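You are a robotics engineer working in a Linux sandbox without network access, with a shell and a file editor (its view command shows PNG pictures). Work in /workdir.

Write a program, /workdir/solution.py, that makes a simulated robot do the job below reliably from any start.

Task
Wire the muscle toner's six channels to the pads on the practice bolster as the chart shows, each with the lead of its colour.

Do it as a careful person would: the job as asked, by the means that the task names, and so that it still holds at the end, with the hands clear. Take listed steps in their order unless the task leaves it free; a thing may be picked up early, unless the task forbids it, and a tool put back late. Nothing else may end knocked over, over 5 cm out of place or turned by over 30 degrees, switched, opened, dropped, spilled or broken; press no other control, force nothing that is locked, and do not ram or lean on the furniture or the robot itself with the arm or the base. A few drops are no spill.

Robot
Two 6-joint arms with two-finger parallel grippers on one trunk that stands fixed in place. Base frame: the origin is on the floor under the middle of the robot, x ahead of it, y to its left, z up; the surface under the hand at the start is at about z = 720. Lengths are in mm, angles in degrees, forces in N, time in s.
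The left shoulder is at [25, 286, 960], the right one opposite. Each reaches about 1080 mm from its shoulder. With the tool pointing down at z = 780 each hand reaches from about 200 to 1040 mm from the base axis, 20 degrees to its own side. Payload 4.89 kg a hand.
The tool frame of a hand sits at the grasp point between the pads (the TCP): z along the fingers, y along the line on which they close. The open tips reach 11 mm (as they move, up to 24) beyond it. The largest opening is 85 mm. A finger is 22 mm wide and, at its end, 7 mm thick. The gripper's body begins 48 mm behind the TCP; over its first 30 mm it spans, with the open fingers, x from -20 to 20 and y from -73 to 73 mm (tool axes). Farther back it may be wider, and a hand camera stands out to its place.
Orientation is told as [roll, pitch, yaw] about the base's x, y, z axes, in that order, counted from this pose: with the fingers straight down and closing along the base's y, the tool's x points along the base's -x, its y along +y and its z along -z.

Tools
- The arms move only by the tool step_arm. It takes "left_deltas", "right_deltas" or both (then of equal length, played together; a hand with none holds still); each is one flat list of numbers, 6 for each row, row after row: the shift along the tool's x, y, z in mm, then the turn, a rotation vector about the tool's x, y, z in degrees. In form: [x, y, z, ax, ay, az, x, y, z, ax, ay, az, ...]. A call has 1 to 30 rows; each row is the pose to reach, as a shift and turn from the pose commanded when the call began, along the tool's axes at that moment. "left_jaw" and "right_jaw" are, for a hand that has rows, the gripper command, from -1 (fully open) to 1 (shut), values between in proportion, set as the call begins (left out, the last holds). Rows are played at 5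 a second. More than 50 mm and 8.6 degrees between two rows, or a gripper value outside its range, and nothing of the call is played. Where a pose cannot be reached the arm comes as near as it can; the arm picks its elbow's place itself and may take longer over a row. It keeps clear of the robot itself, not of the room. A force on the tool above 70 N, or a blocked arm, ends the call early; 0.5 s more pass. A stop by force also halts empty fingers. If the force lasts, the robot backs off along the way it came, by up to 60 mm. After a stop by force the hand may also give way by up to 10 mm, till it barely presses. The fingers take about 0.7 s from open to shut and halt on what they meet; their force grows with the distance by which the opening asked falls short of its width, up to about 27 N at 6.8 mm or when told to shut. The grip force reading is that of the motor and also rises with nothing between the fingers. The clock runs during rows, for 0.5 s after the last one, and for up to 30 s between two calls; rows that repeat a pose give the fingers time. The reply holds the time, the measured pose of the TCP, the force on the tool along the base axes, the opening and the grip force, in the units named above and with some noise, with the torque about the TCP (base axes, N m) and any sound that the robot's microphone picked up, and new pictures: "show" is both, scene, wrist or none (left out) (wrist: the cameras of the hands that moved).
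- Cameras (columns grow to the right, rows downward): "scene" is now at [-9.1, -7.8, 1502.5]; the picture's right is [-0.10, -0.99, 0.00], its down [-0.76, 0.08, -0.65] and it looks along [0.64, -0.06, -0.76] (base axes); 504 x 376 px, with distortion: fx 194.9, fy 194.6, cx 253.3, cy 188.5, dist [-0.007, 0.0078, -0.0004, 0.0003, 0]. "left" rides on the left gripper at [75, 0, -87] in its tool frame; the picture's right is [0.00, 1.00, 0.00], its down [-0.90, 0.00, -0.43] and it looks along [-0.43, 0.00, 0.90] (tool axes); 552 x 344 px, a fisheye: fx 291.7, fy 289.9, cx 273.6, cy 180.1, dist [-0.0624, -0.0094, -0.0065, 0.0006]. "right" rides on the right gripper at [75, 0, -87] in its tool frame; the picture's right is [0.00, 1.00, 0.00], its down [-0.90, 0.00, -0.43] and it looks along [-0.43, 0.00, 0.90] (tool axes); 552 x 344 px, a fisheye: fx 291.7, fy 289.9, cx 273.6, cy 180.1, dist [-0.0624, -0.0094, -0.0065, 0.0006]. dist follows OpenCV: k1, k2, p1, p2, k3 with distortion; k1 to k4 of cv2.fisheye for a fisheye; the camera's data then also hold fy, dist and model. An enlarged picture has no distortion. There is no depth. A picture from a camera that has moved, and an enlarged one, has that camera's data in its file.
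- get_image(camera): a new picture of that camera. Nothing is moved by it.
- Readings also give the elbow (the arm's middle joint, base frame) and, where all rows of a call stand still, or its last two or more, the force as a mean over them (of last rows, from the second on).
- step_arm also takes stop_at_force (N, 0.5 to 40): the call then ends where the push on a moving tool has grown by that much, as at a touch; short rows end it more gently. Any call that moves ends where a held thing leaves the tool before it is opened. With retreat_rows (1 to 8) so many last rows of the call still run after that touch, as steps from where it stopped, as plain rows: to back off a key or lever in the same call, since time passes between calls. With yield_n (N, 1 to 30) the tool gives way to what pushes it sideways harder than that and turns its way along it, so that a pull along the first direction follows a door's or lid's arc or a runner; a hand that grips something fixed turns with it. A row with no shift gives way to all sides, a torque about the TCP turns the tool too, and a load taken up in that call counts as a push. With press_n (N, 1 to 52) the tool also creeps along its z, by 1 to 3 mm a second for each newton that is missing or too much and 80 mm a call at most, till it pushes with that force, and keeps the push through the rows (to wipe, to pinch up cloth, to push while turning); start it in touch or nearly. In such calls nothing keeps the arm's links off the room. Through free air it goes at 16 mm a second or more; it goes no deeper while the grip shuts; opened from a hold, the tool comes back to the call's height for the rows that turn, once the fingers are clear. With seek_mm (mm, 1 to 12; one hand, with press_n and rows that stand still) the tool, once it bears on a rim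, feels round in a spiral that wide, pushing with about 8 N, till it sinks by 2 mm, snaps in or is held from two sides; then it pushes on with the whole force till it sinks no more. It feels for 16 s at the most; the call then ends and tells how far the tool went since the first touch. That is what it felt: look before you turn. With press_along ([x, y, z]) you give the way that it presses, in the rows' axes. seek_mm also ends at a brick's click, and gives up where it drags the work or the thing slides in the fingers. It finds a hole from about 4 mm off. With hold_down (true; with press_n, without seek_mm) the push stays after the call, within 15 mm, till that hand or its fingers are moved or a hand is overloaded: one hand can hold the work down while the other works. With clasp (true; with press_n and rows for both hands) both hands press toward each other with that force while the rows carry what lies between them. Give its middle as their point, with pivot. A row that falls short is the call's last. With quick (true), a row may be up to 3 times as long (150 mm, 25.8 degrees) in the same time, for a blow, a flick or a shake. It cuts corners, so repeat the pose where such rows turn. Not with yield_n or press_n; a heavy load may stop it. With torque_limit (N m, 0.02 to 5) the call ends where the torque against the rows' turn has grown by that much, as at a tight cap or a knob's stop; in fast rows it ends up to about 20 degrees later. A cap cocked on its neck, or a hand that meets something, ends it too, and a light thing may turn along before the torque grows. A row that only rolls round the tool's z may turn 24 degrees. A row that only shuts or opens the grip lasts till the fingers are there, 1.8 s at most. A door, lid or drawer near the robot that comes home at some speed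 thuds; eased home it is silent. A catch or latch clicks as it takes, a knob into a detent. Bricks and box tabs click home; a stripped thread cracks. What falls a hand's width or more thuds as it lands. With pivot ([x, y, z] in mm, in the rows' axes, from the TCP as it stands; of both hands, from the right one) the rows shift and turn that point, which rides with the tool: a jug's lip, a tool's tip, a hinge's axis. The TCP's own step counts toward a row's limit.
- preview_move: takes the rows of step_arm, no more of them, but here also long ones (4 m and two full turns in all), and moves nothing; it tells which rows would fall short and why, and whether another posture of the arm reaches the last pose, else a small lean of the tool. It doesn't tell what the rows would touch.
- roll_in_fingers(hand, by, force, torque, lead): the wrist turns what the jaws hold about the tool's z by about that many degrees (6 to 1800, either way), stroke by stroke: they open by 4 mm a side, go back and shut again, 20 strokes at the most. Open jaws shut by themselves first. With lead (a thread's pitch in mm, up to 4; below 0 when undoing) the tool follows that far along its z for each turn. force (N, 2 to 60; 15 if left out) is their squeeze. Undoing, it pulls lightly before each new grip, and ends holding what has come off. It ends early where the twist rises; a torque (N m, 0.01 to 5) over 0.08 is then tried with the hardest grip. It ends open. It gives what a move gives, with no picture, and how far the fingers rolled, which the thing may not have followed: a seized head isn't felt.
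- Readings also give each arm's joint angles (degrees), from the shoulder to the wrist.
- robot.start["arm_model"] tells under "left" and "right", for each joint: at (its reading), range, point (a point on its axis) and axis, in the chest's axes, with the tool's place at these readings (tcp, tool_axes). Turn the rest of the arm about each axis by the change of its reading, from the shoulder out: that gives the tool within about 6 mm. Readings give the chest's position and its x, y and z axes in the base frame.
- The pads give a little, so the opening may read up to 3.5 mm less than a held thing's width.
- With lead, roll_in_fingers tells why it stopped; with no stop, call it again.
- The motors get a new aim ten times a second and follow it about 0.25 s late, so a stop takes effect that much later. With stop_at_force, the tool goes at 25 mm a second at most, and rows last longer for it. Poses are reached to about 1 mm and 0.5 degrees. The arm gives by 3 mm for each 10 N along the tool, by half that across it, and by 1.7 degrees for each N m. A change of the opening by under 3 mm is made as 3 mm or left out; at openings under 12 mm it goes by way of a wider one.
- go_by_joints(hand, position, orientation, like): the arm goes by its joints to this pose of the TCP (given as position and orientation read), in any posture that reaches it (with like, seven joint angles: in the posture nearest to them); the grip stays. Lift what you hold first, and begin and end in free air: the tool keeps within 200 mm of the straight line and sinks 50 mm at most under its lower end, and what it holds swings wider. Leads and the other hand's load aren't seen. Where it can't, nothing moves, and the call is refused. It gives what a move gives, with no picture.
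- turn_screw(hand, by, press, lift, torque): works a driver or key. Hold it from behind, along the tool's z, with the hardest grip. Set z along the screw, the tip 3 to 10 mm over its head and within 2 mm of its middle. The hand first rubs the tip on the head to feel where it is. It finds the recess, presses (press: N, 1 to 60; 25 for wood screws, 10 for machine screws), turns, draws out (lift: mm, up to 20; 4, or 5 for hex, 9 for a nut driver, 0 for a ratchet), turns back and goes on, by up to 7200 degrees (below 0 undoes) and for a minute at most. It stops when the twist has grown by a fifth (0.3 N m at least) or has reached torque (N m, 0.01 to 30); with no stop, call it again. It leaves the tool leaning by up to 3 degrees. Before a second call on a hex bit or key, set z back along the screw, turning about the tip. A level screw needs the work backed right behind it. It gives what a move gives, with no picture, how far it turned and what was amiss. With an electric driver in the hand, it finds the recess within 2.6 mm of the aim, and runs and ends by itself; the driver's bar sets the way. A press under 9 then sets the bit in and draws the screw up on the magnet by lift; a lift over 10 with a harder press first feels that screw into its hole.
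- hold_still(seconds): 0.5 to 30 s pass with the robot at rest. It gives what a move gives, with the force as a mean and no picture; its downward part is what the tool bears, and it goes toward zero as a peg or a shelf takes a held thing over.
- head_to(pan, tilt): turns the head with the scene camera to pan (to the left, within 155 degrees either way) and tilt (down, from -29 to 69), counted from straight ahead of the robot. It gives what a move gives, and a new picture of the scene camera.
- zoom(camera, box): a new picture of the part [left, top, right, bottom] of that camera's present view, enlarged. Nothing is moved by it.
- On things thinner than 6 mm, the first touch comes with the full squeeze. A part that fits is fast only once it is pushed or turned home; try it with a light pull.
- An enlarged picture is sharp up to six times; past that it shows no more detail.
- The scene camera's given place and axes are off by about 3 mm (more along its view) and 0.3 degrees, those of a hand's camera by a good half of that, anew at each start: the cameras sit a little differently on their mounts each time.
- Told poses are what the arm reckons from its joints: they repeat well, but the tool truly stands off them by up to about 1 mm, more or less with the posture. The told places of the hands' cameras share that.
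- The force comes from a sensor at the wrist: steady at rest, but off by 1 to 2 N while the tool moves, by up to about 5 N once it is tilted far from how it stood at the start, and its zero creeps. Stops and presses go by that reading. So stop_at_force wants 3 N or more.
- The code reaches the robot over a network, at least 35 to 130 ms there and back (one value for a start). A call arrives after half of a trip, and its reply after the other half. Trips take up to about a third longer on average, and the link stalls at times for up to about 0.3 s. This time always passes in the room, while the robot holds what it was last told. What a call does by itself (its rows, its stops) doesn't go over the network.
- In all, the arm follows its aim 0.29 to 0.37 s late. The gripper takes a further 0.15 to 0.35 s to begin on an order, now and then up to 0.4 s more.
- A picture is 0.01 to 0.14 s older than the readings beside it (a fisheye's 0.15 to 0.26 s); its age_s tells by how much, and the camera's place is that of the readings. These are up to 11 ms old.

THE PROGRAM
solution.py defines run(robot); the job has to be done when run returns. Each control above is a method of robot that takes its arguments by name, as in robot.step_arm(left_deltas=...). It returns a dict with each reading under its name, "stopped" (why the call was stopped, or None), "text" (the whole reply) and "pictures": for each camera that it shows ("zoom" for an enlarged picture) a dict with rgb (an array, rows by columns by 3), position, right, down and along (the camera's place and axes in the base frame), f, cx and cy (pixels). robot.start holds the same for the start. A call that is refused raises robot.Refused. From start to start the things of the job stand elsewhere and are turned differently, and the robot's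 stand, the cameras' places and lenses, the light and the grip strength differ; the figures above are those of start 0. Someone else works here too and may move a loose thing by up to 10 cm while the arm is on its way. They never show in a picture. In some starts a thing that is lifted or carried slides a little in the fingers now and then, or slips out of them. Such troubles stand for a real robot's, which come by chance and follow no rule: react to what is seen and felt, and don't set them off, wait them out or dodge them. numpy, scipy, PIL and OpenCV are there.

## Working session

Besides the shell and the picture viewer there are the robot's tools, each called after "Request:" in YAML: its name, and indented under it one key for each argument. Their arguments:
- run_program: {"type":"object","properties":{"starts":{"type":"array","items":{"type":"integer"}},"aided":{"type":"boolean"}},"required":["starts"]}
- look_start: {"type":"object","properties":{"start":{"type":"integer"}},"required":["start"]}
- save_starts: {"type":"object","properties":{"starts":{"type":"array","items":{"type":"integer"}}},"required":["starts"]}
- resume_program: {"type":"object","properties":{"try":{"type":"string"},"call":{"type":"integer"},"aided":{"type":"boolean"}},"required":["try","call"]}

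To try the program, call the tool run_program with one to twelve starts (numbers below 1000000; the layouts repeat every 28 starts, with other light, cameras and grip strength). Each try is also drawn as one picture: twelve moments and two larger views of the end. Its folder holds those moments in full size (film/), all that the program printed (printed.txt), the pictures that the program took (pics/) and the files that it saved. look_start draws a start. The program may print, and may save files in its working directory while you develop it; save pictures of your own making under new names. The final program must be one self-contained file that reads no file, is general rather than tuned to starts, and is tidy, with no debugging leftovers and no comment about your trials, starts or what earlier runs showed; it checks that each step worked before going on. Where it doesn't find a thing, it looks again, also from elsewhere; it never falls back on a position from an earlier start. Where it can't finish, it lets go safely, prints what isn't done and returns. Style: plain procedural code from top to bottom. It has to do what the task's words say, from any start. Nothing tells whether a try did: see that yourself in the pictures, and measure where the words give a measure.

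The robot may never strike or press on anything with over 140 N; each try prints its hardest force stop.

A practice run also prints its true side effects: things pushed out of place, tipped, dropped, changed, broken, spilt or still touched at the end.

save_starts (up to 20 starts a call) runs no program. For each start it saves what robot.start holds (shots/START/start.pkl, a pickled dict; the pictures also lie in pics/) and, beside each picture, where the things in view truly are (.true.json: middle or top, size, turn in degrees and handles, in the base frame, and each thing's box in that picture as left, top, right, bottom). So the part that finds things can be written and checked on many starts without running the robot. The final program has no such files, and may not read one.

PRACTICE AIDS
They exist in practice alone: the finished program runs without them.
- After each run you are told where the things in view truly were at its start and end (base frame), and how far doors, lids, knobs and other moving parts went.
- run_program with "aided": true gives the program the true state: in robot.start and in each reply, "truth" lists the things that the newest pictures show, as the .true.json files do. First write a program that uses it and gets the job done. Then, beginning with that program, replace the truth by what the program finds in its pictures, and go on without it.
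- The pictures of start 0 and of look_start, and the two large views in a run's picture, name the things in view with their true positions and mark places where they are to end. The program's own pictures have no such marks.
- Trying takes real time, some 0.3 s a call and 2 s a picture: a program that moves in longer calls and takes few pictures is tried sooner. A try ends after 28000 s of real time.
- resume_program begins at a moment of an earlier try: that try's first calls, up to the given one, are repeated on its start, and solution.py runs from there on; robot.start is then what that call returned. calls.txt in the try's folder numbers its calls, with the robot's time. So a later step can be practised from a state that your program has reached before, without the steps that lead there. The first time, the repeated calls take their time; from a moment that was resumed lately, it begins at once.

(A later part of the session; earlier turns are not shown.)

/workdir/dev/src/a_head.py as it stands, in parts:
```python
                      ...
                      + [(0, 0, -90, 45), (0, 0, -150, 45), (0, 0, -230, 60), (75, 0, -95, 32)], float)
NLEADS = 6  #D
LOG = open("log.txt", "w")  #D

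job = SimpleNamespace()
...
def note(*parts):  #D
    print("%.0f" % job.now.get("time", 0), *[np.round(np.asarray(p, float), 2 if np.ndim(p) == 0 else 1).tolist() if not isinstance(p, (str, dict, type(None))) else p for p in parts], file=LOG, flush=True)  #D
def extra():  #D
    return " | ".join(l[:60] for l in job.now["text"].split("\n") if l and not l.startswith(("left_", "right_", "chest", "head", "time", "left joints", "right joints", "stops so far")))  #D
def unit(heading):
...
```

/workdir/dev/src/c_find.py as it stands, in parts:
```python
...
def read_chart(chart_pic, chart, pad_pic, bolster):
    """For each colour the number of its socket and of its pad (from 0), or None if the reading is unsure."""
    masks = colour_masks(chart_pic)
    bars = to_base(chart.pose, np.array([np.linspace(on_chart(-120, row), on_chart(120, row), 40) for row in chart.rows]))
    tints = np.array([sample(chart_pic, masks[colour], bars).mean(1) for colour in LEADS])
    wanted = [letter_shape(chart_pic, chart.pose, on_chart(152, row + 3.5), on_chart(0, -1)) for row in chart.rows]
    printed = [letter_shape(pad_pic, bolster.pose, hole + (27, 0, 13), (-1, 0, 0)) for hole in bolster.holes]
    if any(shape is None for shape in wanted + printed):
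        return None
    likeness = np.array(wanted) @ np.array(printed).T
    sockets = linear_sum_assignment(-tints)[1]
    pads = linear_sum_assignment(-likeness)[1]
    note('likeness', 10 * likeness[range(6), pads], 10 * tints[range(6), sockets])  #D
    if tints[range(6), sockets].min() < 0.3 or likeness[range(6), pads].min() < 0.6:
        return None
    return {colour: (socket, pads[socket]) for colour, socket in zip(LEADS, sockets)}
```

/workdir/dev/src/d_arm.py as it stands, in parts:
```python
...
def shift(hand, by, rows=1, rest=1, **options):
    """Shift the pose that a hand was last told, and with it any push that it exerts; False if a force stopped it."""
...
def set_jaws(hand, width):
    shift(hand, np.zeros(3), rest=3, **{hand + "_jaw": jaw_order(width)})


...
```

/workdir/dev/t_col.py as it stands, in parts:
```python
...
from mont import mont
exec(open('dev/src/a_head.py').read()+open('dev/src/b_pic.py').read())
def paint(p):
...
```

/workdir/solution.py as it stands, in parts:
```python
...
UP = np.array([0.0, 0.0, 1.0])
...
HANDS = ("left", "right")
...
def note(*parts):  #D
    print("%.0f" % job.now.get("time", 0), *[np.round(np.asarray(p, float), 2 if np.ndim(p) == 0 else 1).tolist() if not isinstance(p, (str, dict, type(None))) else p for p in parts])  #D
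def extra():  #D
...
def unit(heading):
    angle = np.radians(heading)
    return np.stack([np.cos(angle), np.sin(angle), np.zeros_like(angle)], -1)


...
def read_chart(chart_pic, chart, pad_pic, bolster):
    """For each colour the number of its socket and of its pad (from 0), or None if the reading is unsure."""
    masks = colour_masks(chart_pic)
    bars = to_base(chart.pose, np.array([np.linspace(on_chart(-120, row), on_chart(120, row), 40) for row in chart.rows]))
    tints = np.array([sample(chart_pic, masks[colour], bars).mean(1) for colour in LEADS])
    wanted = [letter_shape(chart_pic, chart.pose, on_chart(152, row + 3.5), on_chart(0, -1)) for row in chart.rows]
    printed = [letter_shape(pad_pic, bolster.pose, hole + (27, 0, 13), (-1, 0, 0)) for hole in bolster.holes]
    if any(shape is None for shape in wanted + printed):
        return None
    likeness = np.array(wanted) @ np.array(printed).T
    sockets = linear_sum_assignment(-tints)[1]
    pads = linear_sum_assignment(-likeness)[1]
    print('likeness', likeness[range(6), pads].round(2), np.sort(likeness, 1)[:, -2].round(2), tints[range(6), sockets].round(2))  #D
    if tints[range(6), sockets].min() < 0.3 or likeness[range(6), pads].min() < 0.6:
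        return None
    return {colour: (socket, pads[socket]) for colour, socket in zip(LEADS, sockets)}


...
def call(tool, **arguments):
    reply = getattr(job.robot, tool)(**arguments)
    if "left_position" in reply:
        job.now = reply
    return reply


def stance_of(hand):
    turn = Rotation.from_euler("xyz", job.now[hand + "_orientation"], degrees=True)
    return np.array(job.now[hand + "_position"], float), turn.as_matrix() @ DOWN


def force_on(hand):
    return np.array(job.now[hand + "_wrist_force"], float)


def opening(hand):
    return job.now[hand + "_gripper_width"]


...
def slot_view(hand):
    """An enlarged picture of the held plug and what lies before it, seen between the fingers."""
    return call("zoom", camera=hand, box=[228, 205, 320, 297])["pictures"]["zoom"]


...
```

```bash
cd /workdir; python - <<'E'
p='dev/src/a_head.py'; s=open(p).read()
s=s.replace('''    print("%.0f" % job.now.get("time", 0), *[np.round(np.asarray(p, float), 2 if np.ndim(p) == 0 else 1).tolist() if not isinstance(p, (str, dict, type(None))) else p for p in parts])  #D''','''    print("%.0f" % job.now.get("time", 0), *[np.round(np.asarray(p, float), 2 if np.ndim(p) == 0 else 1).tolist() if not isinstance(p, (str, dict, type(None))) else p for p in parts], file=LOG, flush=True)  #D''')
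s=s.replace('NLEADS = 6  #D','NLEADS = 6  #D\nLOG = open("log.txt", "w")  #D')
s=s.replace('"left joints", "right joints"','"left joints", "right joints", "stops so far"')
open(p,'w').write(s)
p='dev/src/c_find.py'; s=open(p).read()
s=s.replace("print('likeness', likeness[range(6), pads].round(2), np.sort(likeness, 1)[:, -2].round(2), tints[range(6), sockets].round(2))","note('likeness', 10 * likeness[range(6), pads], 10 * tints[range(6), sockets])")
open(p,'w').write(s)
E
for s in 1 2 3 4 5 6 7 8; do echo "== $s"; grep -E "HOME|TROUBLE|passed|left the tool" runs/015_start$s/printed.txt | sed -e 's/stops so far: [0-9]*, the hardest at 70 N//' | cut -c1-170; done
```

```text
== 1
94 HOME left toner -64.5 1.0 hardest 11.16 gone 4.83
138 shift right [1.4, -1.4, 0.0] at [770.7, 197.2, 806.1] F [-2.2, 1.0, 1.1] w 12.0  | stopped in row 2 (left hand): the force on the tool passed i
138 HOME right bolster -115.0 0.0 hardest 15.91 gone 8.62
222 HOME left toner -107.5 0.0 hardest 16.52 gone 7.92
235 shift left [0.0, 0.0, 0.0] at [809.6, 158.0, 810.1] F [0.8, 0.5, 1.7] w 0.0  | stopped in row 5 (left hand): the force on the tool passed i
258 TROUBLE red the red plug does not go into the bolster
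273 TROUBLE green the left hand cannot reach a place
357 TROUBLE purple the purple plug does not go into the toner
406 move right [570.4, -123.2, 809.2] off [-0.2, 0.0, -9.5] [0.3, 0.1, 135.8] F [-0.3, 0.4, -0.9] w 12.0 j7 -118.7  | stopped in row 3 (right hand): the held thing left t
406 TROUBLE yellow a hand was held up on its way
== 2
86 HOME left toner 21.5 1.0 hardest 16.71 gone 4.96
91 TROUBLE green the left hand cannot reach a place
170 HOME left toner -64.5 1.0 hardest 16.55 gone 6.06
175 TROUBLE blue the left hand cannot reach a place
222 shift right [0.0, 0.0, 0.0] at [576.9, -29.1, 749.6] F [0.1, -1.5, 0.3] w 11.5 stopped in row 3 (right hand): the held thing left the tool;
253 HOME left toner -107.5 1.0 hardest 18.33 gone 8.2
258 TROUBLE red the left hand cannot reach a place
294 TROUBLE yellow the yellow plug is not where it was
== 3
90 HOME left toner 21.5 1.0 hardest 16.46 gone 7.5
94 TROUBLE green the left hand cannot reach a place
139 TROUBLE orange the left hand cannot reach a place
219 HOME left toner 64.5 1.0 hardest 17.11 gone 5.96
250 shift right [0.9, -0.1, 3.4] at [602.1, -48.3, 799.5] F [0.1, 0.0, 0.0] w 12.5  | stopped in row 1 (left hand): the force on the tool passed i
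255 TROUBLE purple the purple plug does not go into the bolster
262 TROUBLE blue the left hand cannot reach a place
265 TROUBLE red the left hand cannot reach a place
267 TROUBLE yellow the left hand cannot reach a place
== 4
96 HOME left toner 21.5 1.0 hardest 11.24 gone 4.6
101 TROUBLE green the left hand cannot reach a place
133 TROUBLE blue the blue plug is not where it was
164 TROUBLE red the red plug did not come between the fingers
246 HOME left toner 107.5 0.0 hardest 18.45 gone 8.21
278 HOME right bolster 23.0 1.0 hardest 20.42 gone 7.86
283 TROUBLE orange the left hand cannot reach a place
== 5
85 HOME left toner 21.5 1.0 hardest 9.89 gone 4.12
96 shift left [-0.0, -0.0, -30.0] at [822.6, 216.5, 811.0] F [0.9, -1.7, 4.0] w 0.4  | stopped in row 6 (left hand): the force on the tool passed i
131 HOME right bolster -69.0 0.0 hardest 28.29 gone 8.13
220 HOME left toner -64.5 0.0 hardest 19.36 gone 7.32
232 shift left [-0.0, -0.0, -30.0] at [822.5, 217.9, 811.0] F [2.8, 0.5, 4.7] w 0.0  | stopped in row 6 (left hand): the force on the tool passed i
255 HOME right bolster -115.0 0.0 hardest 17.11 gone 10.89
290 TROUBLE red the red plug did not come between the fingers
339 TROUBLE purple the purple plug did not come between the fingers
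376 TROUBLE yellow the yellow plug is not where it was
458 TROUBLE orange the orange plug does not go into the toner
== 6
41 TROUBLE green the green plug is not where it was
110 shift left [1.3, -1.5, 0.0] at [991.9, 415.4, 783.7] F [-2.2, 0.0, 1.7] w 0.0 stopped in row 2 (left hand): the held thing left the tool; 
112 shift left [1.3, -1.5, 0.0] at [993.4, 414.4, 784.5] F [-2.2, 0.0, -0.2] w 0.0 stopped in row 2 (left hand): the held thing left the tool; 
112 HOME left toner -64.5 0.0 hardest 7.99 gone 7.86
150 HOME right bolster -115.0 0.0 hardest 20.85 gone 9.0
185 TROUBLE orange the orange plug did not come between the fingers
== 7
85 HOME left toner 21.5 1.0 hardest 16.17 gone 5.79
90 TROUBLE green the left hand cannot reach a place
165 HOME left toner -64.5 1.0 hardest 9.6 gone 2.96
170 TROUBLE blue the left hand cannot reach a place
246 HOME left toner -107.5 1.0 hardest 15.16 gone 5.93
251 TROUBLE red the left hand cannot reach a place
328 HOME left toner 64.5 1.0 hardest 14.22 gone 6.94
340 shift left [-0.0, -0.0, -30.0] at [761.2, 150.5, 809.9] F [3.3, 2.8, 8.3] w 0.0  | stopped in row 6 (left hand): the force on the tool passed i
359 HOME right bolster 115.0 1.0 hardest 18.46 gone 8.55
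440 HOME left toner -21.5 1.0 hardest 24.07 gone 8.06
464 shift right [1.4, -1.4, 0.0] at [678.2, 147.6, 795.1] F [-3.3, -0.5, 2.5] w 12.0  | stopped in row 2 (left hand): the force on the tool passed i
467 HOME right bolster 69.0 1.0 hardest 9.42 gone 2.9
== 8
102 HOME left toner 21.5 1.0 hardest 19.46 gone 6.93
127 HOME right bolster -69.0 1.0 hardest 10.93 gone 4.03
161 TROUBLE orange the orange plug did not come between the fingers
248 HOME left toner -107.5 0.0 hardest 18.25 gone 7.88
261 shift left [0.0, 0.0, 0.0] at [819.6, 152.6, 810.7] F [-1.7, 2.2, 7.5] w 2.1  | stopped in row 4 (left hand): the force on the tool passed i
279 HOME right bolster -23.0 1.0 hardest 10.77 gone 4.46
369 HOME left toner 64.5 1.0 hardest 12.79 gone 4.31
396 HOME right bolster 115.0 1.0 hardest 10.36 gone 7.0
432 TROUBLE yellow the yellow plug is not where it was
```

```bash
cd /workdir; f(){ sed -e 's/stops so far: [0-9]*, the hardest at 70 N//' runs/015_start$1/printed.txt | awk -v a=$2 -v b=$3 '$1+0>=a && $1+0<=b' | cut -c1-${4:-190}; }; f 1 100 142; echo; f 5 88 131
```

```text
101 move left [819.9, 165.7, 905.1] off [-0.7, -0.4, -0.6] [-30.0, 0.4, -45.7] F [-0.1, -0.8, -0.6] w 0.0 j7 -47.2 
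103 move left [809.2, 155.2, 827.1] off [0.2, 0.0, 0.7] [-29.9, 0.0, -45.2] F [-0.1, -0.6, -0.7] w 0.0 j7 -46.2 
105 shift left [-0.0, -0.0, -30.0] at [810.6, 156.6, 810.0] F [1.8, 1.8, 6.9] w 0.0 stopped in row 6 (left hand): the force on the tool changed 
107 shift left [0.0, 0.0, 0.0] at [811.6, 157.2, 808.5] F [-0.1, 3.8, 30.7] w 0.0 
110 move right [746.0, 197.9, 794.1] off [0.3, 0.2, -0.3] [9.9, 0.0, -45.4] F [-0.2, 0.7, -0.4] w 12.0 j7 78.7 
110 grip right front 1.0 aside -0.95 wide 9.9
110 hole 0.2 -1.6 contrast 0.43
112 shift right [2.4, -2.2, 0.5] at [749.4, 196.5, 794.0] F [-0.6, 1.1, -0.2] w 12.0 
113 shift right [-0.7, -0.6, 0.3] at [748.9, 195.2, 794.8] F [-0.1, 1.0, -0.4] w 12.0 
114 shift right [-0.2, 0.7, -0.5] at [748.6, 196.0, 794.0] F [0.0, 0.2, -0.4] w 12.0 
116 shift right [11.2, -11.4, 0.0] at [753.5, 191.3, 793.8] F [-1.4, -0.1, -1.2] w 12.0 stopped in row 5 (right hand): the force on the tool changed
116 START right blue 0.0 depth 2.72 F -0.91 -1.2
116 hole -7.4 7.0 contrast 0.29
117 shift right [-3.5, 3.6, -0.0] at [749.6, 194.8, 793.5] F [0.1, 0.5, 0.0] w 12.0 
118 shift right [6.4, 4.5, 7.3] at [755.5, 199.4, 801.2] F [-2.6, 1.5, -0.8] w 12.0 
119 shift right [0.6, -0.1, -0.4] at [755.6, 199.5, 801.3] F [-3.0, 1.8, -0.6] w 12.0 
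120 shift right [0.5, -0.2, -0.5] at [756.0, 199.8, 801.2] F [-4.1, 1.8, 0.5] w 12.0 
122 shift right [11.2, -11.4, 0.0] at [756.1, 199.7, 801.3] F [-2.1, 1.3, 0.3] w 12.0 stopped in row 3 (right hand): the force on the tool changed
122 START right blue 1.0 depth -4.39 F -2.4 0.3
122 hole -7.2 6.8 contrast 0.31
123 shift right [-3.5, 3.6, -0.0] at [752.7, 202.4, 800.7] F [0.1, 0.5, -0.6] w 12.0 
124 shift right [5.5, 5.2, 7.3] at [758.0, 207.1, 803.0] F [-5.7, -6.0, -7.2] w 12.0 
125 shift right [0.3, 0.5, 5.1] at [757.5, 207.3, 804.5] F [-3.4, -5.4, -12.2] w 12.0 
126 shift right [0.9, 0.5, 3.6] at [758.0, 207.3, 806.3] F [-3.2, -5.3, -14.6] w 12.0 
128 shift right [11.2, -11.4, 0.0] at [763.5, 202.2, 805.9] F [-2.3, -0.4, -3.9] w 12.0 stopped in row 5 (right hand): the force on the tool changed
128 START right blue 2.0 depth 3.88 F -1.33 -3.9
129 shift right [1.4, -1.4, 0.0] at [763.4, 201.9, 806.1] F [-4.4, 1.8, -4.4] w 12.0 
129    push 4.37 gone 0.14
130 shift right [1.4, -1.4, 0.0] at [764.6, 201.9, 806.1] F [-7.1, 3.3, -4.6] w 12.0 
130    push 7.34 gone 0.99
131 shift right [1.4, -1.4, 0.0] at [765.5, 201.1, 805.7] F [-10.3, 4.6, -4.4] w 12.0 
131    push 10.51 gone 2.19
132 shift right [1.4, -1.4, 0.0] at [766.0, 199.8, 805.4] F [-9.1, 5.7, -5.0] w 12.0 
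132    push 10.45 gone 3.46
134 shift right [1.4, -1.4, 0.0] at [767.1, 199.2, 805.6] F [-5.8, 10.2, -6.1] w 12.0 
134    push 11.33 gone 4.66
135 shift right [1.4, -1.4, 0.0] at [768.4, 198.7, 805.8] F [-12.9, 7.4, -5.2] w 12.0 
135    push 14.33 gone 5.93
136 shift right [1.4, -1.4, 0.0] at [769.3, 197.7, 805.7] F [-11.5, 11.0, -5.8] w 12.0 
136    push 15.91 gone 7.28
138 shift right [1.4, -1.4, 0.0] at [770.7, 197.2, 806.1] F [-2.2, 1.0, 1.1] w 12.0  | stopped in row 2 (left hand): the force on the tool passed i
138    push 2.26 gone 8.62
138 HOME right bolster -115.0 0.0 hardest 15.91 gone 8.62
139 shift right [-0.7, 0.7, -0.0] at [770.2, 198.0, 805.7] F [0.4, 0.1, 2.0] w 12.0 
141 shift right [0.0, 0.0, 0.0] at [769.9, 197.7, 804.2] F [-0.7, -1.0, -1.9] w 23.7 
142 move right [757.5, 190.5, 889.4] off [0.1, -0.6, 1.2] [9.6, -2.2, -45.7] F [-0.3, 1.1, -0.4] w 23.9 j7 78.4 the right wrist leant on something, up to 23 N | 

89 shift left [0.0, 0.0, 0.0] at [915.2, 380.2, 778.7] F [-0.5, 0.6, -0.5] w 23.9 
90 move left [906.0, 391.8, 862.4] off [-0.8, 0.4, 0.6] [-0.1, -10.0, -50.9] F [0.0, 0.5, -0.5] w 23.9 j7 -60.3 
90 refit right bolster [706.9, 152.1, -45.4] by [3.4, 7.5, -0.2] score 0.4
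93 move left [833.0, 225.9, 905.1] off [-0.0, -0.1, 0.9] [-29.6, 0.1, -45.3] F [2.3, -1.0, -0.2] w 0.0 j7 -50.8 
95 move left [822.3, 215.4, 827.1] off [-0.5, -0.1, -0.6] [-30.3, -0.2, -45.3] F [1.8, -1.3, 0.4] w 0.0 j7 -50.6 
96 shift left [-0.0, -0.0, -30.0] at [822.6, 216.5, 811.0] F [0.9, -1.7, 4.0] w 0.4  | stopped in row 6 (left hand): the force on the tool passed i
99 shift left [0.0, 0.0, 0.0] at [825.9, 219.5, 807.9] F [4.7, 4.5, 31.9] w 2.8 
101 move right [726.6, 225.8, 793.5] off [-0.0, 0.2, 0.3] [10.0, 0.2, -45.2] F [-0.4, -0.1, 0.2] w 12.0 j7 80.7 
101 grip right front -1.8 aside 0.85 wide 11.1
101 hole 1.2 -3.2 contrast 0.4
103 shift right [1.4, -5.2, -0.4] at [728.5, 220.9, 792.9] F [-0.6, 0.4, -0.3] w 12.0 
104 shift right [-0.5, -0.1, 0.5] at [727.9, 220.8, 793.4] F [-0.5, 0.4, -0.3] w 12.0 
106 shift right [11.2, -11.4, 0.0] at [731.8, 216.9, 794.0] F [1.8, -2.4, 1.5] w 12.0  | stopped in row 4 (right hand): the force on the tool changed
106 START right green 0.0 depth 1.56 F 2.97 1.5
106 hole -7.4 7.4 contrast 0.24
107 shift right [-3.5, 3.6, -0.0] at [726.2, 222.3, 793.0] F [-0.4, -0.1, 0.0] w 12.0 
108 shift right [8.1, 2.6, 8.4] at [733.9, 224.6, 800.5] F [-1.0, 0.7, -0.6] w 12.0 
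109 shift right [0.4, 0.3, 0.9] at [734.1, 225.0, 802.1] F [-1.6, 1.0, -1.2] w 12.0 
110 shift right [0.3, -0.2, -0.7] at [734.2, 225.1, 802.0] F [-2.1, 1.0, 0.7] w 12.0 
112 shift right [11.2, -11.4, 0.0] at [734.5, 225.3, 802.0] F [-2.1, 1.0, 1.1] w 12.0  | stopped in row 3 (right hand): the force on the tool changed
112 START right green 1.0 depth -4.28 F -2.19 1.1
112 hole -7.4 7.2 contrast 0.24
113 shift right [-3.5, 3.6, -0.0] at [730.9, 228.7, 802.2] F [-0.6, 0.5, -0.4] w 12.0 
114 shift right [5.9, 4.6, 7.0] at [737.1, 233.8, 808.5] F [-0.6, 0.4, -0.1] w 12.0 
115 shift right [-0.3, -0.5, 0.7] at [736.6, 232.7, 809.3] F [-0.7, 0.4, 0.0] w 12.0 
116 shift right [0.2, 0.6, -0.1] at [737.0, 233.7, 808.6] F [-0.5, 0.1, 0.2] w 12.0 
118 shift right [11.2, -11.4, 0.0] at [748.3, 222.4, 808.5] F [-0.9, 0.4, 0.0] w 12.0 
118 START right green 2.0 depth 11.88 F -0.92 0.0
119 shift right [1.4, -1.4, 0.0] at [750.0, 221.4, 809.6] F [-0.5, 0.5, -0.1] w 12.0 
119    push 0.71 gone 1.91
120 shift right [1.4, -1.4, 0.0] at [749.8, 220.9, 808.9] F [-3.5, 3.8, 0.3] w 12.0 
120    push 5.16 gone 2.12
122 shift right [1.4, -1.4, 0.0] at [749.9, 220.9, 809.0] F [-5.7, 7.0, 0.8] w 12.0 
122    push 8.99 gone 2.19
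123 shift right [1.4, -1.4, 0.0] at [749.9, 220.8, 808.9] F [-7.8, 8.7, 0.9] w 12.0 
123    push 11.67 gone 2.26
124 shift right [1.4, -1.4, 0.0] at [750.1, 220.8, 808.9] F [-12.1, 10.6, 1.5] w 12.0 
124    push 16.04 gone 2.4
125 shift right [1.4, -1.4, 0.0] at [750.1, 220.7, 808.9] F [-13.9, 14.6, 1.1] w 12.0 
125    push 20.16 gone 2.47
126 shift right [1.4, -1.4, 0.0] at [750.2, 220.6, 809.0] F [-18.2, 16.7, 1.8] w 12.0 
126    push 24.67 gone 2.62
127 shift right [1.4, -1.4, 0.0] at [750.6, 220.1, 809.3] F [-19.0, 20.2, 1.6] w 12.0 
127    push 27.72 gone 3.25
128 shift right [1.4, -1.4, 0.0] at [751.8, 218.8, 809.3] F [-19.8, 20.2, 1.5] w 12.0 
128    push 28.29 gone 5.02
130 shift right [1.4, -1.4, 0.0] at [753.0, 217.6, 809.2] F [-19.3, 20.4, 1.4] w 12.0 
130    push 28.08 gone 6.72
131 shift right [1.4, -1.4, 0.0] at [754.0, 216.6, 809.1] F [-19.5, 20.8, 0.6] w 12.0 
131    push 28.5 gone 8.13
131 HOME right bolster -69.0 0.0 hardest 28.29 gone 8.13
```

```bash
cd /workdir; cat > dev/pushes.py <<'E'
import re,sys,glob,numpy as np
for f in sorted(glob.glob(sys.argv[1]+'*/printed.txt')):
    L=open(f).read().split('\n'); seq=[]; last=None; starts=[]; grip=''
    for l in L:
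        if ' grip ' in l: grip=' '.join(l.split()[3:]); starts=[]; seq=[]
        m=re.search(r'shift \w+ \[(.*?)\] at \[(.*?)\] F \[(.*?)\]',l)
        if m: last=[np.array(eval(x)) for x in m.groups()]
        if ' START ' in l: starts.append(l.split()[6]); seq=[]
        if '   push' in l:
            d=last[0]/np.linalg.norm(last[0]); s=np.array([d[1],-d[0],0])
            seq.append('%.1f:%.0f(%.0f,%.0f)'%(float(l.split()[-1]),-last[2]@d,last[2]@s,last[2][2]))
        if 'HOME' in l and l.split()[5]=='1.0' or 'HOME' in l and 'toner' in l:
            print(f.split('/')[1][4:],' '.join(l.split()[3:6]),grip,starts,'\n     ',' '.join(seq))
E
python dev/pushes.py runs/015_start
```

```text
start1 toner -64.5 1.0 front 0.9 aside -1.9 wide 9.4 ['-2.25', '-0.95', '2.12', '8.82'] 
      -0.1:2(2,1) 0.4:9(3,2) 1.6:11(4,1) 3.2:11(4,0) 4.8:12(4,0)
start1 toner -107.5 0.0 front -0.5 aside -1.35 wide 9.7 ['-3.91', '7.01'] 
      -0.4:-1(-0,-2) -0.3:3(0,-2) 0.8:8(2,-2) 1.4:12(3,-2) 2.9:13(2,-1) 4.1:15(2,-0) 5.7:17(1,1) 7.9:16(1,0)
start2 toner 21.5 1.0 front -1.2 aside -0.6 wide 11.0 ['5.93'] 
      0.0:3(1,1) 0.1:8(2,3) 0.3:12(2,4) 0.9:17(5,4) 3.1:14(3,2) 5.0:16(5,2)
start2 toner -64.5 1.0 front -0.5 aside -0.5 wide 10.4 ['3.98'] 
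      -0.1:-1(0,1) 0.6:5(3,3) 1.0:6(2,1) 1.7:10(3,2) 2.4:14(4,4) 3.0:17(5,3) 6.1:14(4,2)
start2 toner -107.5 1.0 front -0.5 aside -0.25 wide 10.9 ['3.52'] 
      -0.1:-0(-0,1) 0.9:5(1,1) 1.6:7(0,1) 2.8:11(2,2) 3.5:14(3,1) 4.1:18(4,3) 8.2:14(3,2)
start3 toner 21.5 1.0 front 0.5 aside -0.5 wide 10.4 ['-3.02', '5.62'] 
      -0.1:1(-3,-4) 0.5:5(-2,-2) 1.8:10(-0,-2) 2.4:13(1,-2) 3.3:16(1,-0) 6.0:15(0,-1) 7.5:16(0,-1)
start3 toner 64.5 1.0 front -0.6 aside 0.05 wide 13.5 ['-3.87', '8.39'] 
      -0.1:4(0,-4) 0.0:10(-0,-3) 0.4:13(0,-2) 1.3:17(0,-1) 3.8:16(1,-1) 6.0:18(2,-1)
start4 toner 21.5 1.0 front -0.9 aside -1.0 wide 10.4 ['-1.7', '-0.99', '0.36', '8.07'] 
      0.2:6(-1,-1) 0.5:9(-0,-0) 1.6:11(0,1) 4.6:11(0,-2)
start4 toner 107.5 0.0 front -2.4 aside -0.55 wide 8.1 ['-4.13', '7.46'] 
      -0.1:-1(-1,-2) -0.1:4(0,0) 0.5:9(-0,0) 1.0:13(1,1) 2.0:17(1,2) 3.7:18(2,2) 5.4:18(1,1) 8.2:15(4,0)
start4 bolster 23.0 1.0 front 1.1 aside 1.2 wide 12.2 ['-2.04', '3.83'] 
      -0.3:2(1,-2) 0.4:5(-1,-4) 1.0:7(-0,-2) 1.7:11(0,-2) 2.2:13(3,-1) 3.1:17(1,-2) 3.8:20(0,-1) 7.9:15(0,-2)
start5 toner 21.5 1.0 front -1.0 aside -1.0 wide 10.6 ['-5.06', '8.54'] 
      -0.1:6(-1,-2) 0.4:9(-0,-2) 2.5:10(1,-2) 4.1:10(0,-1)
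start5 toner -64.5 0.0 front -1.4 aside -1.7 wide 9.4 ['-4.0', '7.37'] 
      -0.0:-1(1,-1) 0.2:6(4,1) 0.8:7(3,0) 1.5:11(4,1) 2.0:14(5,1) 2.4:19(6,1) 4.1:19(6,2) 5.5:19(5,0) 7.3:20(4,0)
start6 toner -64.5 0.0 front 1.0 aside -1.05 wide 10.1 ['4.53'] 
      -0.1:-0(3,-0) -0.0:5(3,-1) 0.1:8(3,-1) 5.0:1(2,2) 6.7:1(2,-0) 7.9:2(1,-0)
start7 toner 21.5 1.0 front 1.1 aside -0.9 wide 10.6 ['6.42'] 
      -0.1:4(-0,-2) -0.0:10(0,-0) 0.6:13(0,-0) 1.5:16(1,1) 3.8:15(1,0) 5.8:17(1,1)
start7 toner -64.5 1.0 front 0.8 aside -1.0 wide 9.8 ['7.35'] 
      -0.0:2(2,1) 0.1:7(2,1) 1.1:10(3,2) 3.0:10(3,1)
start7 toner -107.5 1.0 front -0.4 aside 0.05 wide 12.1 ['5.15'] 
      -0.6:1(-0,1) -0.3:6(0,0) 0.4:8(0,1) 1.2:11(3,2) 2.2:15(4,2) 4.8:15(5,2) 5.9:15(4,2)
start7 toner 64.5 1.0 front -0.6 aside -0.85 wide 13.7 ['3.64'] 
      -0.1:3(2,2) 1.2:5(1,2) 2.2:8(1,2) 3.2:10(2,3) 4.2:14(2,3) 6.9:13(3,2)
start7 bolster 115.0 1.0 front -1.4 aside -0.9 wide 13.6 ['5.67'] 
      -0.1:-1(0,2) -0.1:2(-1,2) 0.3:8(0,3) 1.0:10(-1,2) 1.6:12(1,2) 2.5:16(2,3) 3.8:18(2,4) 6.6:15(1,2) 8.6:17(2,2)
start7 toner -21.5 1.0 front -0.7 aside -0.35 wide 12.7 ['5.32'] 
      0.0:-3(-3,0) 0.1:5(-0,3) 0.4:10(-0,4) 0.9:13(1,4) 1.8:16(1,3) 2.5:20(2,4) 3.3:24(3,3) 6.1:21(1,3) 8.1:20(2,4)
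start7 bolster 69.0 1.0 front -1.9 aside -0.35 wide 11.7 ['6.79'] 
      0.1:3(0,2) 0.2:2(3,2) 0.3:5(3,3) 0.4:9(1,3) 2.9:9(3,4)
start8 toner 21.5 1.0 front -2.0 aside -0.1 wide 9.4 ['-2.84', '-0.44', '0.12', '5.71'] 
      -0.6:3(-2,-2) 0.3:6(-1,-1) 1.3:8(-1,-1) 2.0:12(1,-0) 3.0:16(1,0) 4.0:19(1,0) 6.9:17(2,0)
start8 bolster -69.0 1.0 front -0.9 aside -0.9 wide 12.0 ['7.08'] 
      0.1:5(2,3) 0.1:9(0,2) 1.5:11(3,4) 4.0:9(1,2)
start8 toner -107.5 0.0 front -1.4 aside -0.1 wide 12.2 ['-1.59', '5.11'] 
      -0.0:2(-2,-2) -0.1:6(-2,-2) 1.1:9(-1,-1) 1.8:13(0,-1) 2.5:16(1,-1) 4.2:17(1,1) 5.8:18(0,1) 7.9:19(-0,1)
start8 bolster -23.0 1.0 front -1.0 aside -0.9 wide 11.2 ['-0.43', '6.62'] 
      -0.2:4(-1,-2) -0.1:7(-1,-2) 0.2:10(-3,-2) 2.8:11(-1,-2) 4.5:11(-3,-2)
start8 toner 64.5 1.0 front -2.4 aside 0.1 wide 13.6 ['-2.05', '-0.91', '8.64'] 
      0.1:5(-0,-2) 0.2:10(1,-2) 2.0:13(1,-1) 4.3:13(2,1)
start8 bolster 115.0 1.0 front -1.3 aside -1.4 wide 13.4 ['5.35'] 
      -0.6:2(2,2) 0.5:5(1,2) 1.6:7(2,2) 2.9:10(2,4) 4.4:10(2,2) 7.0:10(2,2)
```

```bash
cd /workdir; f(){ sed -e 's/stops so far: [0-9]*, the hardest at 70 N//' runs/015_start$1/printed.txt | awk -v a=$2 -v b=$3 '$1+0>=a && $1+0<=b' | cut -c1-${4:-150}; }; f 8 66 103; awk '$2>66 && $2<103' runs/015_start8/calls.txt | tr '\n' ';'; ls runs/015_start8/pics | grep png | head -30 | tr '\n' ' '
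```

```text
68 move left [724.0, 310.2, 1070.9] off [0.2, 0.1, 0.1] [0.3, -10.0, -46.1] F [-0.5, 0.3, -0.7] w 12.4 j7 -50.5 
68 move right [540.0, 126.5, 1068.9] off [-0.4, 0.1, -0.3] [0.0, -0.1, -45.5] F [0.2, 0.3, -1.1] w 12.4 j7 83.7 
71 move left [724.0, 310.2, 880.9] off [-0.0, -0.8, -0.4] [-0.4, -10.1, -45.5] F [-0.2, 0.2, 0.0] w 12.4 j7 -50.1 
71 move right [540.0, 126.5, 878.9] off [0.9, -0.3, 0.3] [0.2, 0.0, -45.9] F [-0.9, 0.4, 0.4] w 12.4 j7 84.0 
73 move left [889.2, 327.0, 855.9] off [-0.8, -0.4, -0.0] [0.0, -10.0, -44.4] F [-0.6, 0.2, -0.8] w 12.4 j7 -49.1 
73 move right [717.4, 172.2, 873.9] off [-0.5, -0.6, 0.2] [0.2, 0.0, -46.0] F [-1.2, 0.1, -0.1] w 12.4 j7 79.2 
73 refit left toner [937.2, 308.2, -44.1] by [-6.6, 4.1, 0.0] score 0.4
76 move left [892.0, 322.0, 775.9] off [0.2, 0.8, -0.1] [0.0, -10.0, -43.9] F [-1.0, 0.2, -0.4] w 12.4 j7 -48.2 
76 grip left front -2.0 aside -0.1 wide 9.4
76 hole -0.8 -0.2 contrast 0.84
78 shift left [5.9, -5.5, 0.1] at [898.3, 317.1, 776.1] F [-1.0, 0.2, -0.6] w 12.4 
79 shift left [11.5, -11.1, 0.0] at [898.8, 316.2, 776.4] F [-0.6, 0.1, -0.7] w 12.0 stopped in row 3 (left hand): the force on the tool changed 
79 START left green 0.0 depth -2.84 F -0.5 -0.7
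79 hole -1.8 2.8 contrast 0.23
80 shift left [-3.6, 3.5, -0.0] at [895.1, 320.3, 776.4] F [-0.8, 0.0, -0.5] w 12.0 
82 shift left [2.1, -0.0, 2.8] at [897.1, 319.8, 779.4] F [-0.6, 0.2, -1.0] w 12.0 
83 shift left [0.1, 0.5, -0.2] at [897.1, 319.8, 779.4] F [-0.5, 0.1, -1.3] w 12.0 
84 shift left [0.1, 0.5, -0.2] at [897.2, 321.2, 779.4] F [-0.6, 0.3, -1.0] w 12.0 
85 shift left [11.5, -11.1, 0.0] at [899.5, 317.4, 777.6] F [-1.9, 0.3, -1.1] w 12.0 stopped in row 4 (left hand): the force on the tool changed 
85 START left green 1.0 depth -0.44 F -1.57 -1.1
85 hole 1.8 1.8 contrast 0.48
86 shift left [-3.6, 3.5, -0.0] at [896.5, 321.1, 778.8] F [-0.4, 0.2, -0.1] w 12.0 
88 shift left [-1.2, -2.1, 0.6] at [895.5, 318.8, 779.2] F [-0.4, 0.4, -0.2] w 12.0 
89 shift left [11.5, -11.1, 0.0] at [898.6, 316.4, 779.3] F [-0.1, 0.1, -0.7] w 12.0 stopped in row 4 (left hand): the force on the tool changed 
89 START left green 2.0 depth 0.12 F -0.14 -0.7
89 hole -2.0 -0.8 contrast 0.14
90 shift left [-3.6, 3.5, -0.0] at [895.0, 320.1, 779.6] F [-0.2, -0.4, -0.6] w 12.0 
92 shift left [0.3, -1.1, -0.2] at [895.3, 319.0, 779.7] F [-0.4, 0.1, -0.3] w 12.0 
93 shift left [11.5, -11.1, 0.0] at [902.6, 312.4, 778.1] F [4.3, -2.1, -1.6] w 12.0 stopped in row 5 (left hand): the force on the tool changed 
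93 START left green 3.0 depth 5.71 F 4.55 -1.6
94 shift left [1.4, -1.4, 0.0] at [902.1, 312.8, 777.9] F [-0.6, 3.2, -1.6] w 12.0 
94    push 2.66 gone -0.64
96 shift left [1.4, -1.4, 0.0] at [902.8, 312.1, 778.0] F [-3.6, 5.1, -0.9] w 12.0 
96    push 6.13 gone 0.35
97 shift left [1.4, -1.4, 0.0] at [903.4, 311.3, 777.9] F [-4.7, 6.4, -0.6] w 12.0 
97    push 7.83 gone 1.34
98 shift left [1.4, -1.4, 0.0] at [904.0, 310.9, 778.0] F [-8.9, 7.7, -0.1] w 12.0 
98    push 11.75 gone 2.05
99 shift left [1.4, -1.4, 0.0] at [904.9, 310.4, 778.1] F [-12.1, 10.0, 0.4] w 12.0 
99    push 15.65 gone 3.04
101 shift left [1.4, -1.4, 0.0] at [905.4, 309.6, 778.2] F [-14.7, 12.8, 0.1] w 12.0 
101    push 19.46 gone 3.96
102 shift left [1.4, -1.4, 0.0] at [907.7, 307.7, 778.2] F [-13.5, 11.1, 0.0] w 12.0 heard: snap
102    push 17.42 gone 6.93
102 HOME left toner 21.5 1.0 hardest 19.46 gone 6.93
103 shift left [-5.7, 5.5, -0.0] at [907.2, 307.8, 777.7] F [6.9, -0.8, -3.8] w 12.4 
36 68.5 s step_arm;37 70.7 s step_arm;38 70.8 s get_image;39 73.2 s step_arm;40 73.4 s get_image;41 76.2 s step_arm;42 76.3 s zoom;43 77.8 s step_arm;44 79.0 s step_arm;45 79.1 s zoom;46 80.3 s step_arm;47 81.5 s step_arm;48 82.7 s step_arm;49 83.8 s step_arm;50 85.2 s step_arm;51 85.3 s zoom;52 86.5 s step_arm;53 87.7 s step_arm;54 89.1 s step_arm;55 89.2 s zoom;56 90.5 s step_arm;57 91.7 s step_arm;58 93.3 s step_arm;59 94.5 s step_arm;60 95.8 s step_arm;61 97.0 s step_arm;62 98.2 s step_arm;63 99.3 s step_arm;64 100.6 s step_arm;65 101.7 s step_arm;66 102.9 s step_arm;000_left.png 000_right.png 000_scene.png 002_scene.png 003_zoom.png 004_zoom.png 005_zoom.png 007_zoom.png 008_scene.png 009_zoom.png 010_zoom.png 015_left.png 029_right.png 032_right.png 048_scene.png 050_left.png 053_zoom.png 056_zoom.png 063_zoom.png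 068_zoom.png 085_right.png 093_zoom.png 108_scene.png 109_zoom.png 114_left.png 124_scene.png 128_scene.png 129_zoom.png 132_left.png 145_right.png 
```

```bash
cd /workdir; P=runs/015_start8/pics; python dev/mont.py v/a.png 4 0.6 $P/053_zoom.png $P/056_zoom.png $P/063_zoom.png $P/068_zoom.png runs/015_start1/pics/0[89]*_zoom.png runs/015_start1/pics/10*_zoom.png; ls runs/015_start1/pics/0[89]*_zoom.png runs/015_start1/pics/10*_zoom.png; cat dev/mont.py
```

```text
runs/015_start1/pics/088_zoom.png
runs/015_start1/pics/093_zoom.png
runs/015_start1/pics/100_zoom.png
import sys,cv2,numpy as np
def mont(ims,out,cols=3,scale=1.0,labels=None):
    ims=[cv2.resize(i,None,fx=scale,fy=scale,interpolation=cv2.INTER_AREA if scale<1 else cv2.INTER_CUBIC) for i in ims]
    H=max(i.shape[0] for i in ims);W=max(i.shape[1] for i in ims)
    ims=[cv2.copyMakeBorder(i,0,H-i.shape[0],0,W-i.shape[1],0) for i in ims]
    if labels:
        for i,l in zip(ims,labels): cv2.putText(i,str(l),(3,14),0,.5,(0,0,0),3);cv2.putText(i,str(l),(3,14),0,.5,(0,255,255),1)
    while len(ims)%cols: ims.append(np.zeros_like(ims[0]))
    cv2.imwrite(out,np.vstack([np.hstack(ims[k:k+cols]) for k in range(0,len(ims),cols)]))
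if __name__=='__main__':
    out,cols,scale=sys.argv[1],int(sys.argv[2]),float(sys.argv[3])
    mont([cv2.imread(f) for f in sys.argv[4:]],out,cols,scale,[f.split('/')[-1] for f in sys.argv[4:]])
```

View /workdir/v/a.png

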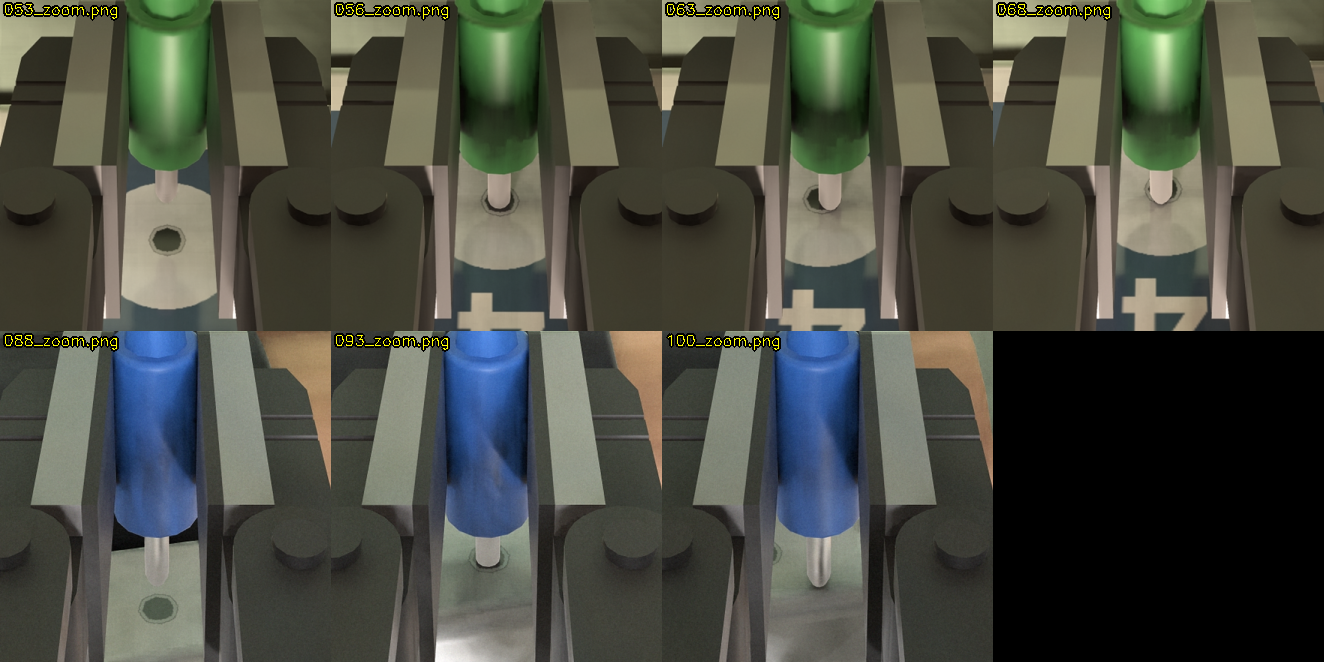

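```bash
cd /workdir; cat > dev/exp.sh <<'E'
#!/bin/bash
cd /workdir; cat dev/src/[a-z]_*.py dev/exp_base.py $1 > solution.py; python -c "import ast;ast.parse(open('solution.py').read())"
E
chmod +x dev/exp.sh
cat > dev/exp_base.py <<'E'

def begin(robot):
    job.robot, job.now = robot, robot.start
    job.held = dict.fromkeys(HANDS)
    call("hold_still", seconds=0.5)

def frame(heading):
    return np.array([unit(heading), unit(heading + 90), UP])

def show(tag, hand, heading, origin):
    A = frame(heading)
    p, ax = stance_of(hand)
    print("%-8s t %.1f pos %s ori %s F %s M %s w %.1f %s" % (tag, job.now["time"], (A @ (p - origin)).round(1), np.round(job.now[hand + "_orientation"], 1), (A @ force_on(hand)).round(1), (A @ np.array(job.now[hand + "_moment"]) * 1000).round(0), opening(hand), " | ".join(l[:230] for l in job.now["text"].split("\n") if l and not l.startswith(("left_", "right_", "chest", "head", "time", "left joints", "right joints", "stops so")))))
E
cat > dev/x1.py <<'E'
def run(robot):
    begin(robot)
    h = -44.1; inward = unit(h); o = stance_of("left")[0]
    show("begin", "left", h, o)
    ax = stance_of("left")[1]
    call("step_arm", left_deltas=[0] * 12, press_n=12, seek_mm=3, press_along=(inward @ ax).tolist())
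    show("seek", "left", h, o)
    slot_view("left")
    for k in range(3):
        call("hold_still", seconds=0.5); show("still", "left", h, o)
E
dev/exp.sh dev/x1.py
```

```text
(no output)
```

Request:
resume_program:
  try: "runs/015_start8"
  call: 43

```text
start 8: the program ran to its end; ended at 86 s after 6 calls; force stops 0; side effects: toner green lead a is still touched; toner green lead b is still touched; picture: runs/016_start8/film.png
truly, at the start (base frame, mm): red toner lead middle [704.0, -281.0, 724.0]; red toner plug middle [548.0, -149.0, 726.0], turned 51.0 degrees; red toner plug middle [588.0, -210.0, 726.0], turned 42.0 degrees; blue toner lead middle [684.0, -409.0, 724.0]; blue toner plug middle [548.0, -265.0, 726.0], turned 49.0 degrees; blue toner plug middle [568.0, -322.0, 726.0], turned 49.0 degrees; yellow toner lead middle [819.0, -325.0, 724.0]; yellow toner plug middle [692.0, -186.0, 726.0], turned 74.0 degrees; yellow toner plug middle [744.0, -223.0, 726.0], turned 74.0 degrees; green toner lead middle [602.0, -345.0, 723.0]; green toner plug middle [456.0, -209.0, 726.0], turned 46.0 degrees; green toner plug middle [486.0, -262.0, 726.0], turned 47.0 degrees; purple toner lead middle [713.0, -322.0, 723.0]; purple toner plug middle [616.0, -137.0, 726.0], turned 39.0 degrees; purple toner plug middle [654.0, -214.0, 727.0], turned 5.0 degrees; orange toner lead middle [703.0, -379.0, 723.0]
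truly, at the end (base frame, mm): red toner lead middle [704.0, -281.0, 724.0]; red toner plug middle [548.0, -149.0, 726.0], turned 51.0 degrees; red toner plug middle [588.0, -209.0, 726.0], turned 43.0 degrees; blue toner lead middle [564.0, 222.0, 711.0]; blue toner plug middle [498.0, 83.0, 727.0], turned -6.0 degrees; blue toner plug middle [515.0, 76.0, 726.0], turned -12.0 degrees; yellow toner lead middle [819.0, -325.0, 724.0]; yellow toner plug middle [692.0, -186.0, 726.0], turned 74.0 degrees; yellow toner plug middle [744.0, -223.0, 726.0], turned 74.0 degrees; green toner lead middle [697.0, 297.0, 741.0]; green toner plug middle [910.0, 305.0, 756.0], turned -134.0 degrees; green toner plug middle [718.0, 171.0, 855.0], turned -136.0 degrees; purple toner lead middle [716.0, -315.0, 723.0]; purple toner plug middle [616.0, -137.0, 726.0], turned 39.0 degrees; purple toner plug middle [643.0, -201.0, 727.0], turned 16.0 degrees; orange toner lead middle [705.0, -350.0, 723.0]
begin    t 78.9 pos [0. 0. 0.] ori [  0.  -10.  -43.9] F [-0.9 -0.6 -0.2] M [  48. -121.   40.] w 12.4 
seek     t 82.4 pos [ 9.4 -0.1  1.3] ori [  0.   -7.7 -43.8] F [-2.7  0.8 -0.2] M [  48. -121.   80.] w 12.0 the left tool went since the first touch: [5.2, -5.3, 0.9] | stopped in row 2 (left hand): it sank and bears again, or is held from two sides; the commanded pose is now the measured one
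still    t 83.8 pos [ 9.3 -0.   1.3] ori [  0.   -7.8 -43.8] F [-1.3  0.  -0.6] M [  12. -142.   40.] w 12.0 
still    t 84.9 pos [ 9.3 -0.   1.3] ori [  0.   -7.8 -43.8] F [-1.2 -0.5 -0.5] M [  76. -136.   40.] w 12.0 
still    t 86.0 pos [ 9.3 -0.   1.3] ori [  0.   -7.8 -43.8] F [-1.1 -0.5 -0.7] M [  62. -135.   40.] w 12.0
```

```bash
cd /workdir; cat > dev/x1.py <<'E'
def run(robot):
    begin(robot)
    h = -44.1; inward = unit(h); o = stance_of("left")[0]
    show("begin", "left", h, o)
    ax = stance_of("left")[1]
    call("step_arm", left_deltas=[0] * 12, press_n=12, seek_mm=3, press_along=(inward @ ax).tolist())
    show("seek", "left", h, o)
    slot_view("left")
    for k in range(12):
        shift("left", 1.2 * inward, rest=2); show("push", "left", h, o)
        if "snap" in job.now["text"]: break
    slot_view("left")
    shift("left", force_on("left") / 2.2, rest=2); show("relax", "left", h, o)
    set_jaws("left", 20); show("open", "left", h, o)
    slot_view("left")
E
dev/exp.sh dev/x1.py
```

```text
(no output)
```

Request:
resume_program:
  try: "runs/015_start8"
  call: 43

```text
start 8: the program ran to its end; ended at 98 s after 15 calls; force stops 0; side effects: toner green lead b is still touched; picture: runs/017_start8/film.png
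truly, at the start (base frame, mm): red toner lead middle [704.0, -281.0, 724.0]; red toner plug middle [548.0, -149.0, 726.0], turned 51.0 degrees; red toner plug middle [588.0, -210.0, 726.0], turned 42.0 degrees; blue toner lead middle [684.0, -409.0, 724.0]; blue toner plug middle [548.0, -265.0, 726.0], turned 49.0 degrees; blue toner plug middle [568.0, -322.0, 726.0], turned 49.0 degrees; yellow toner lead middle [819.0, -325.0, 724.0]; yellow toner plug middle [692.0, -186.0, 726.0], turned 74.0 degrees; yellow toner plug middle [744.0, -223.0, 726.0], turned 74.0 degrees; green toner lead middle [602.0, -345.0, 723.0]; green toner plug middle [456.0, -209.0, 726.0], turned 46.0 degrees; green toner plug middle [486.0, -262.0, 726.0], turned 47.0 degrees; purple toner lead middle [713.0, -322.0, 723.0]; purple toner plug middle [616.0, -137.0, 726.0], turned 39.0 degrees; purple toner plug middle [654.0, -214.0, 727.0], turned 5.0 degrees; orange toner lead middle [703.0, -379.0, 723.0]
truly, at the end (base frame, mm): red toner lead middle [704.0, -281.0, 724.0]; red toner plug middle [548.0, -149.0, 726.0], turned 51.0 degrees; red toner plug middle [588.0, -209.0, 726.0], turned 43.0 degrees; blue toner lead middle [565.0, 222.0, 711.0]; blue toner plug middle [498.0, 83.0, 727.0], turned -6.0 degrees; blue toner plug middle [515.0, 76.0, 726.0], turned -12.0 degrees; yellow toner lead middle [819.0, -325.0, 724.0]; yellow toner plug middle [692.0, -186.0, 726.0], turned 74.0 degrees; yellow toner plug middle [744.0, -223.0, 726.0], turned 74.0 degrees; green toner lead middle [699.0, 296.0, 741.0]; green toner plug middle [913.0, 302.0, 756.0], turned -133.0 degrees; green toner plug middle [718.0, 171.0, 855.0], turned -136.0 degrees; purple toner lead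 middle [716.0, -315.0, 723.0]; purple toner plug middle [616.0, -137.0, 726.0], turned 39.0 degrees; purple toner plug middle [643.0, -201.0, 727.0], turned 16.0 degrees; orange toner lead middle [705.0, -350.0, 723.0]
begin    t 78.9 pos [0. 0. 0.] ori [  0.  -10.  -43.9] F [-0.9 -0.6 -0.2] M [  48. -121.   40.] w 12.4 
seek     t 82.4 pos [ 9.4 -0.1  1.3] ori [  0.   -7.7 -43.8] F [-2.7  0.8 -0.2] M [  48. -121.   80.] w 12.0 the left tool went since the first touch: [5.2, -5.3, 0.9] | stopped in row 2 (left hand): it sank and bears again, or is held from two sides; the commanded pose is now the measured one
push     t 84.1 pos [9.4 0.1 1.4] ori [ -0.1  -7.6 -43.8] F [-5.3 -0.4  0.2] M [ 13. -85.  30.] w 12.0 
push     t 85.4 pos [9.5 0.1 1.5] ori [ -0.1  -7.4 -43.8] F [-9.6 -1.6  0.9] M [43. 28. 10.] w 12.0 
push     t 86.8 pos [9.6 0.1 1.6] ori [ -0.2  -7.1 -43.8] F [-14.4  -2.7   1.3] M [ 15.  70. -30.] w 12.0 
push     t 88.2 pos [9.6 0.1 1.6] ori [ -0.2  -7.1 -43.8] F [-14.5  -2.6   1.5] M [ -6.  50. -30.] w 12.0 
push     t 89.6 pos [10.3  0.3  1.8] ori [ -0.2  -6.9 -43.8] F [-18.2  -3.3   2. ] M [ -5. 120. -40.] w 12.0 
push     t 90.9 pos [10.8  0.3  1.6] ori [ -0.3  -6.8 -43.8] F [-20.6  -3.4   2.4] M [-19. 163. -40.] w 12.0 
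push     t 92.3 pos [11.   0.2  1.6] ori [ -0.3  -6.7 -43.8] F [-21.9  -3.5   2.9] M [-26. 128. -50.] w 12.0 
push     t 93.7 pos [14.   0.2  1.7] ori [ -0.2  -6.9 -43.8] F [-17.7  -2.8   2.5] M [-34. 107. -40.] w 12.0 heard: snap
relax    t 95.2 pos [13.8 -0.1  1.1] ori [  0.2  -8.  -43.6] F [ 7.6  4.8 -4. ] M [ 159. -208.  170.] w 12.0 
open     t 98.0 pos [13.9 -0.1  1.1] ori [  0.2  -8.  -43.6] F [-0.8 -0.5 -0.4] M [  48. -121.   30.] w 19.9
```

```bash
cd /workdir; cat > dev/x1.py <<'E'
def run(robot):
    begin(robot)
    h = -44.1; inward = unit(h); o = stance_of("left")[0]
    ax = stance_of("left")[1]
    call("step_arm", left_deltas=[0] * 12, press_n=12, seek_mm=3, press_along=(inward @ ax).tolist())
    show("seek", "left", h, o)
    slot_view("left")
    set_jaws("left", 18); show("open", "left", h, o)
    slot_view("left")
    shift("left", -7 * UP, rest=2); show("lower", "left", h, o)
    slot_view("left")
    set_jaws("left", 0); show("shut", "left", h, o)
    slot_view("left")
    for k in range(12):
        shift("left", 1.2 * inward, rest=2); show("push", "left", h, o)
        if "snap" in job.now["text"]: break
    slot_view("left")
E
dev/exp.sh dev/x1.py
```

```text
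(no output)
```

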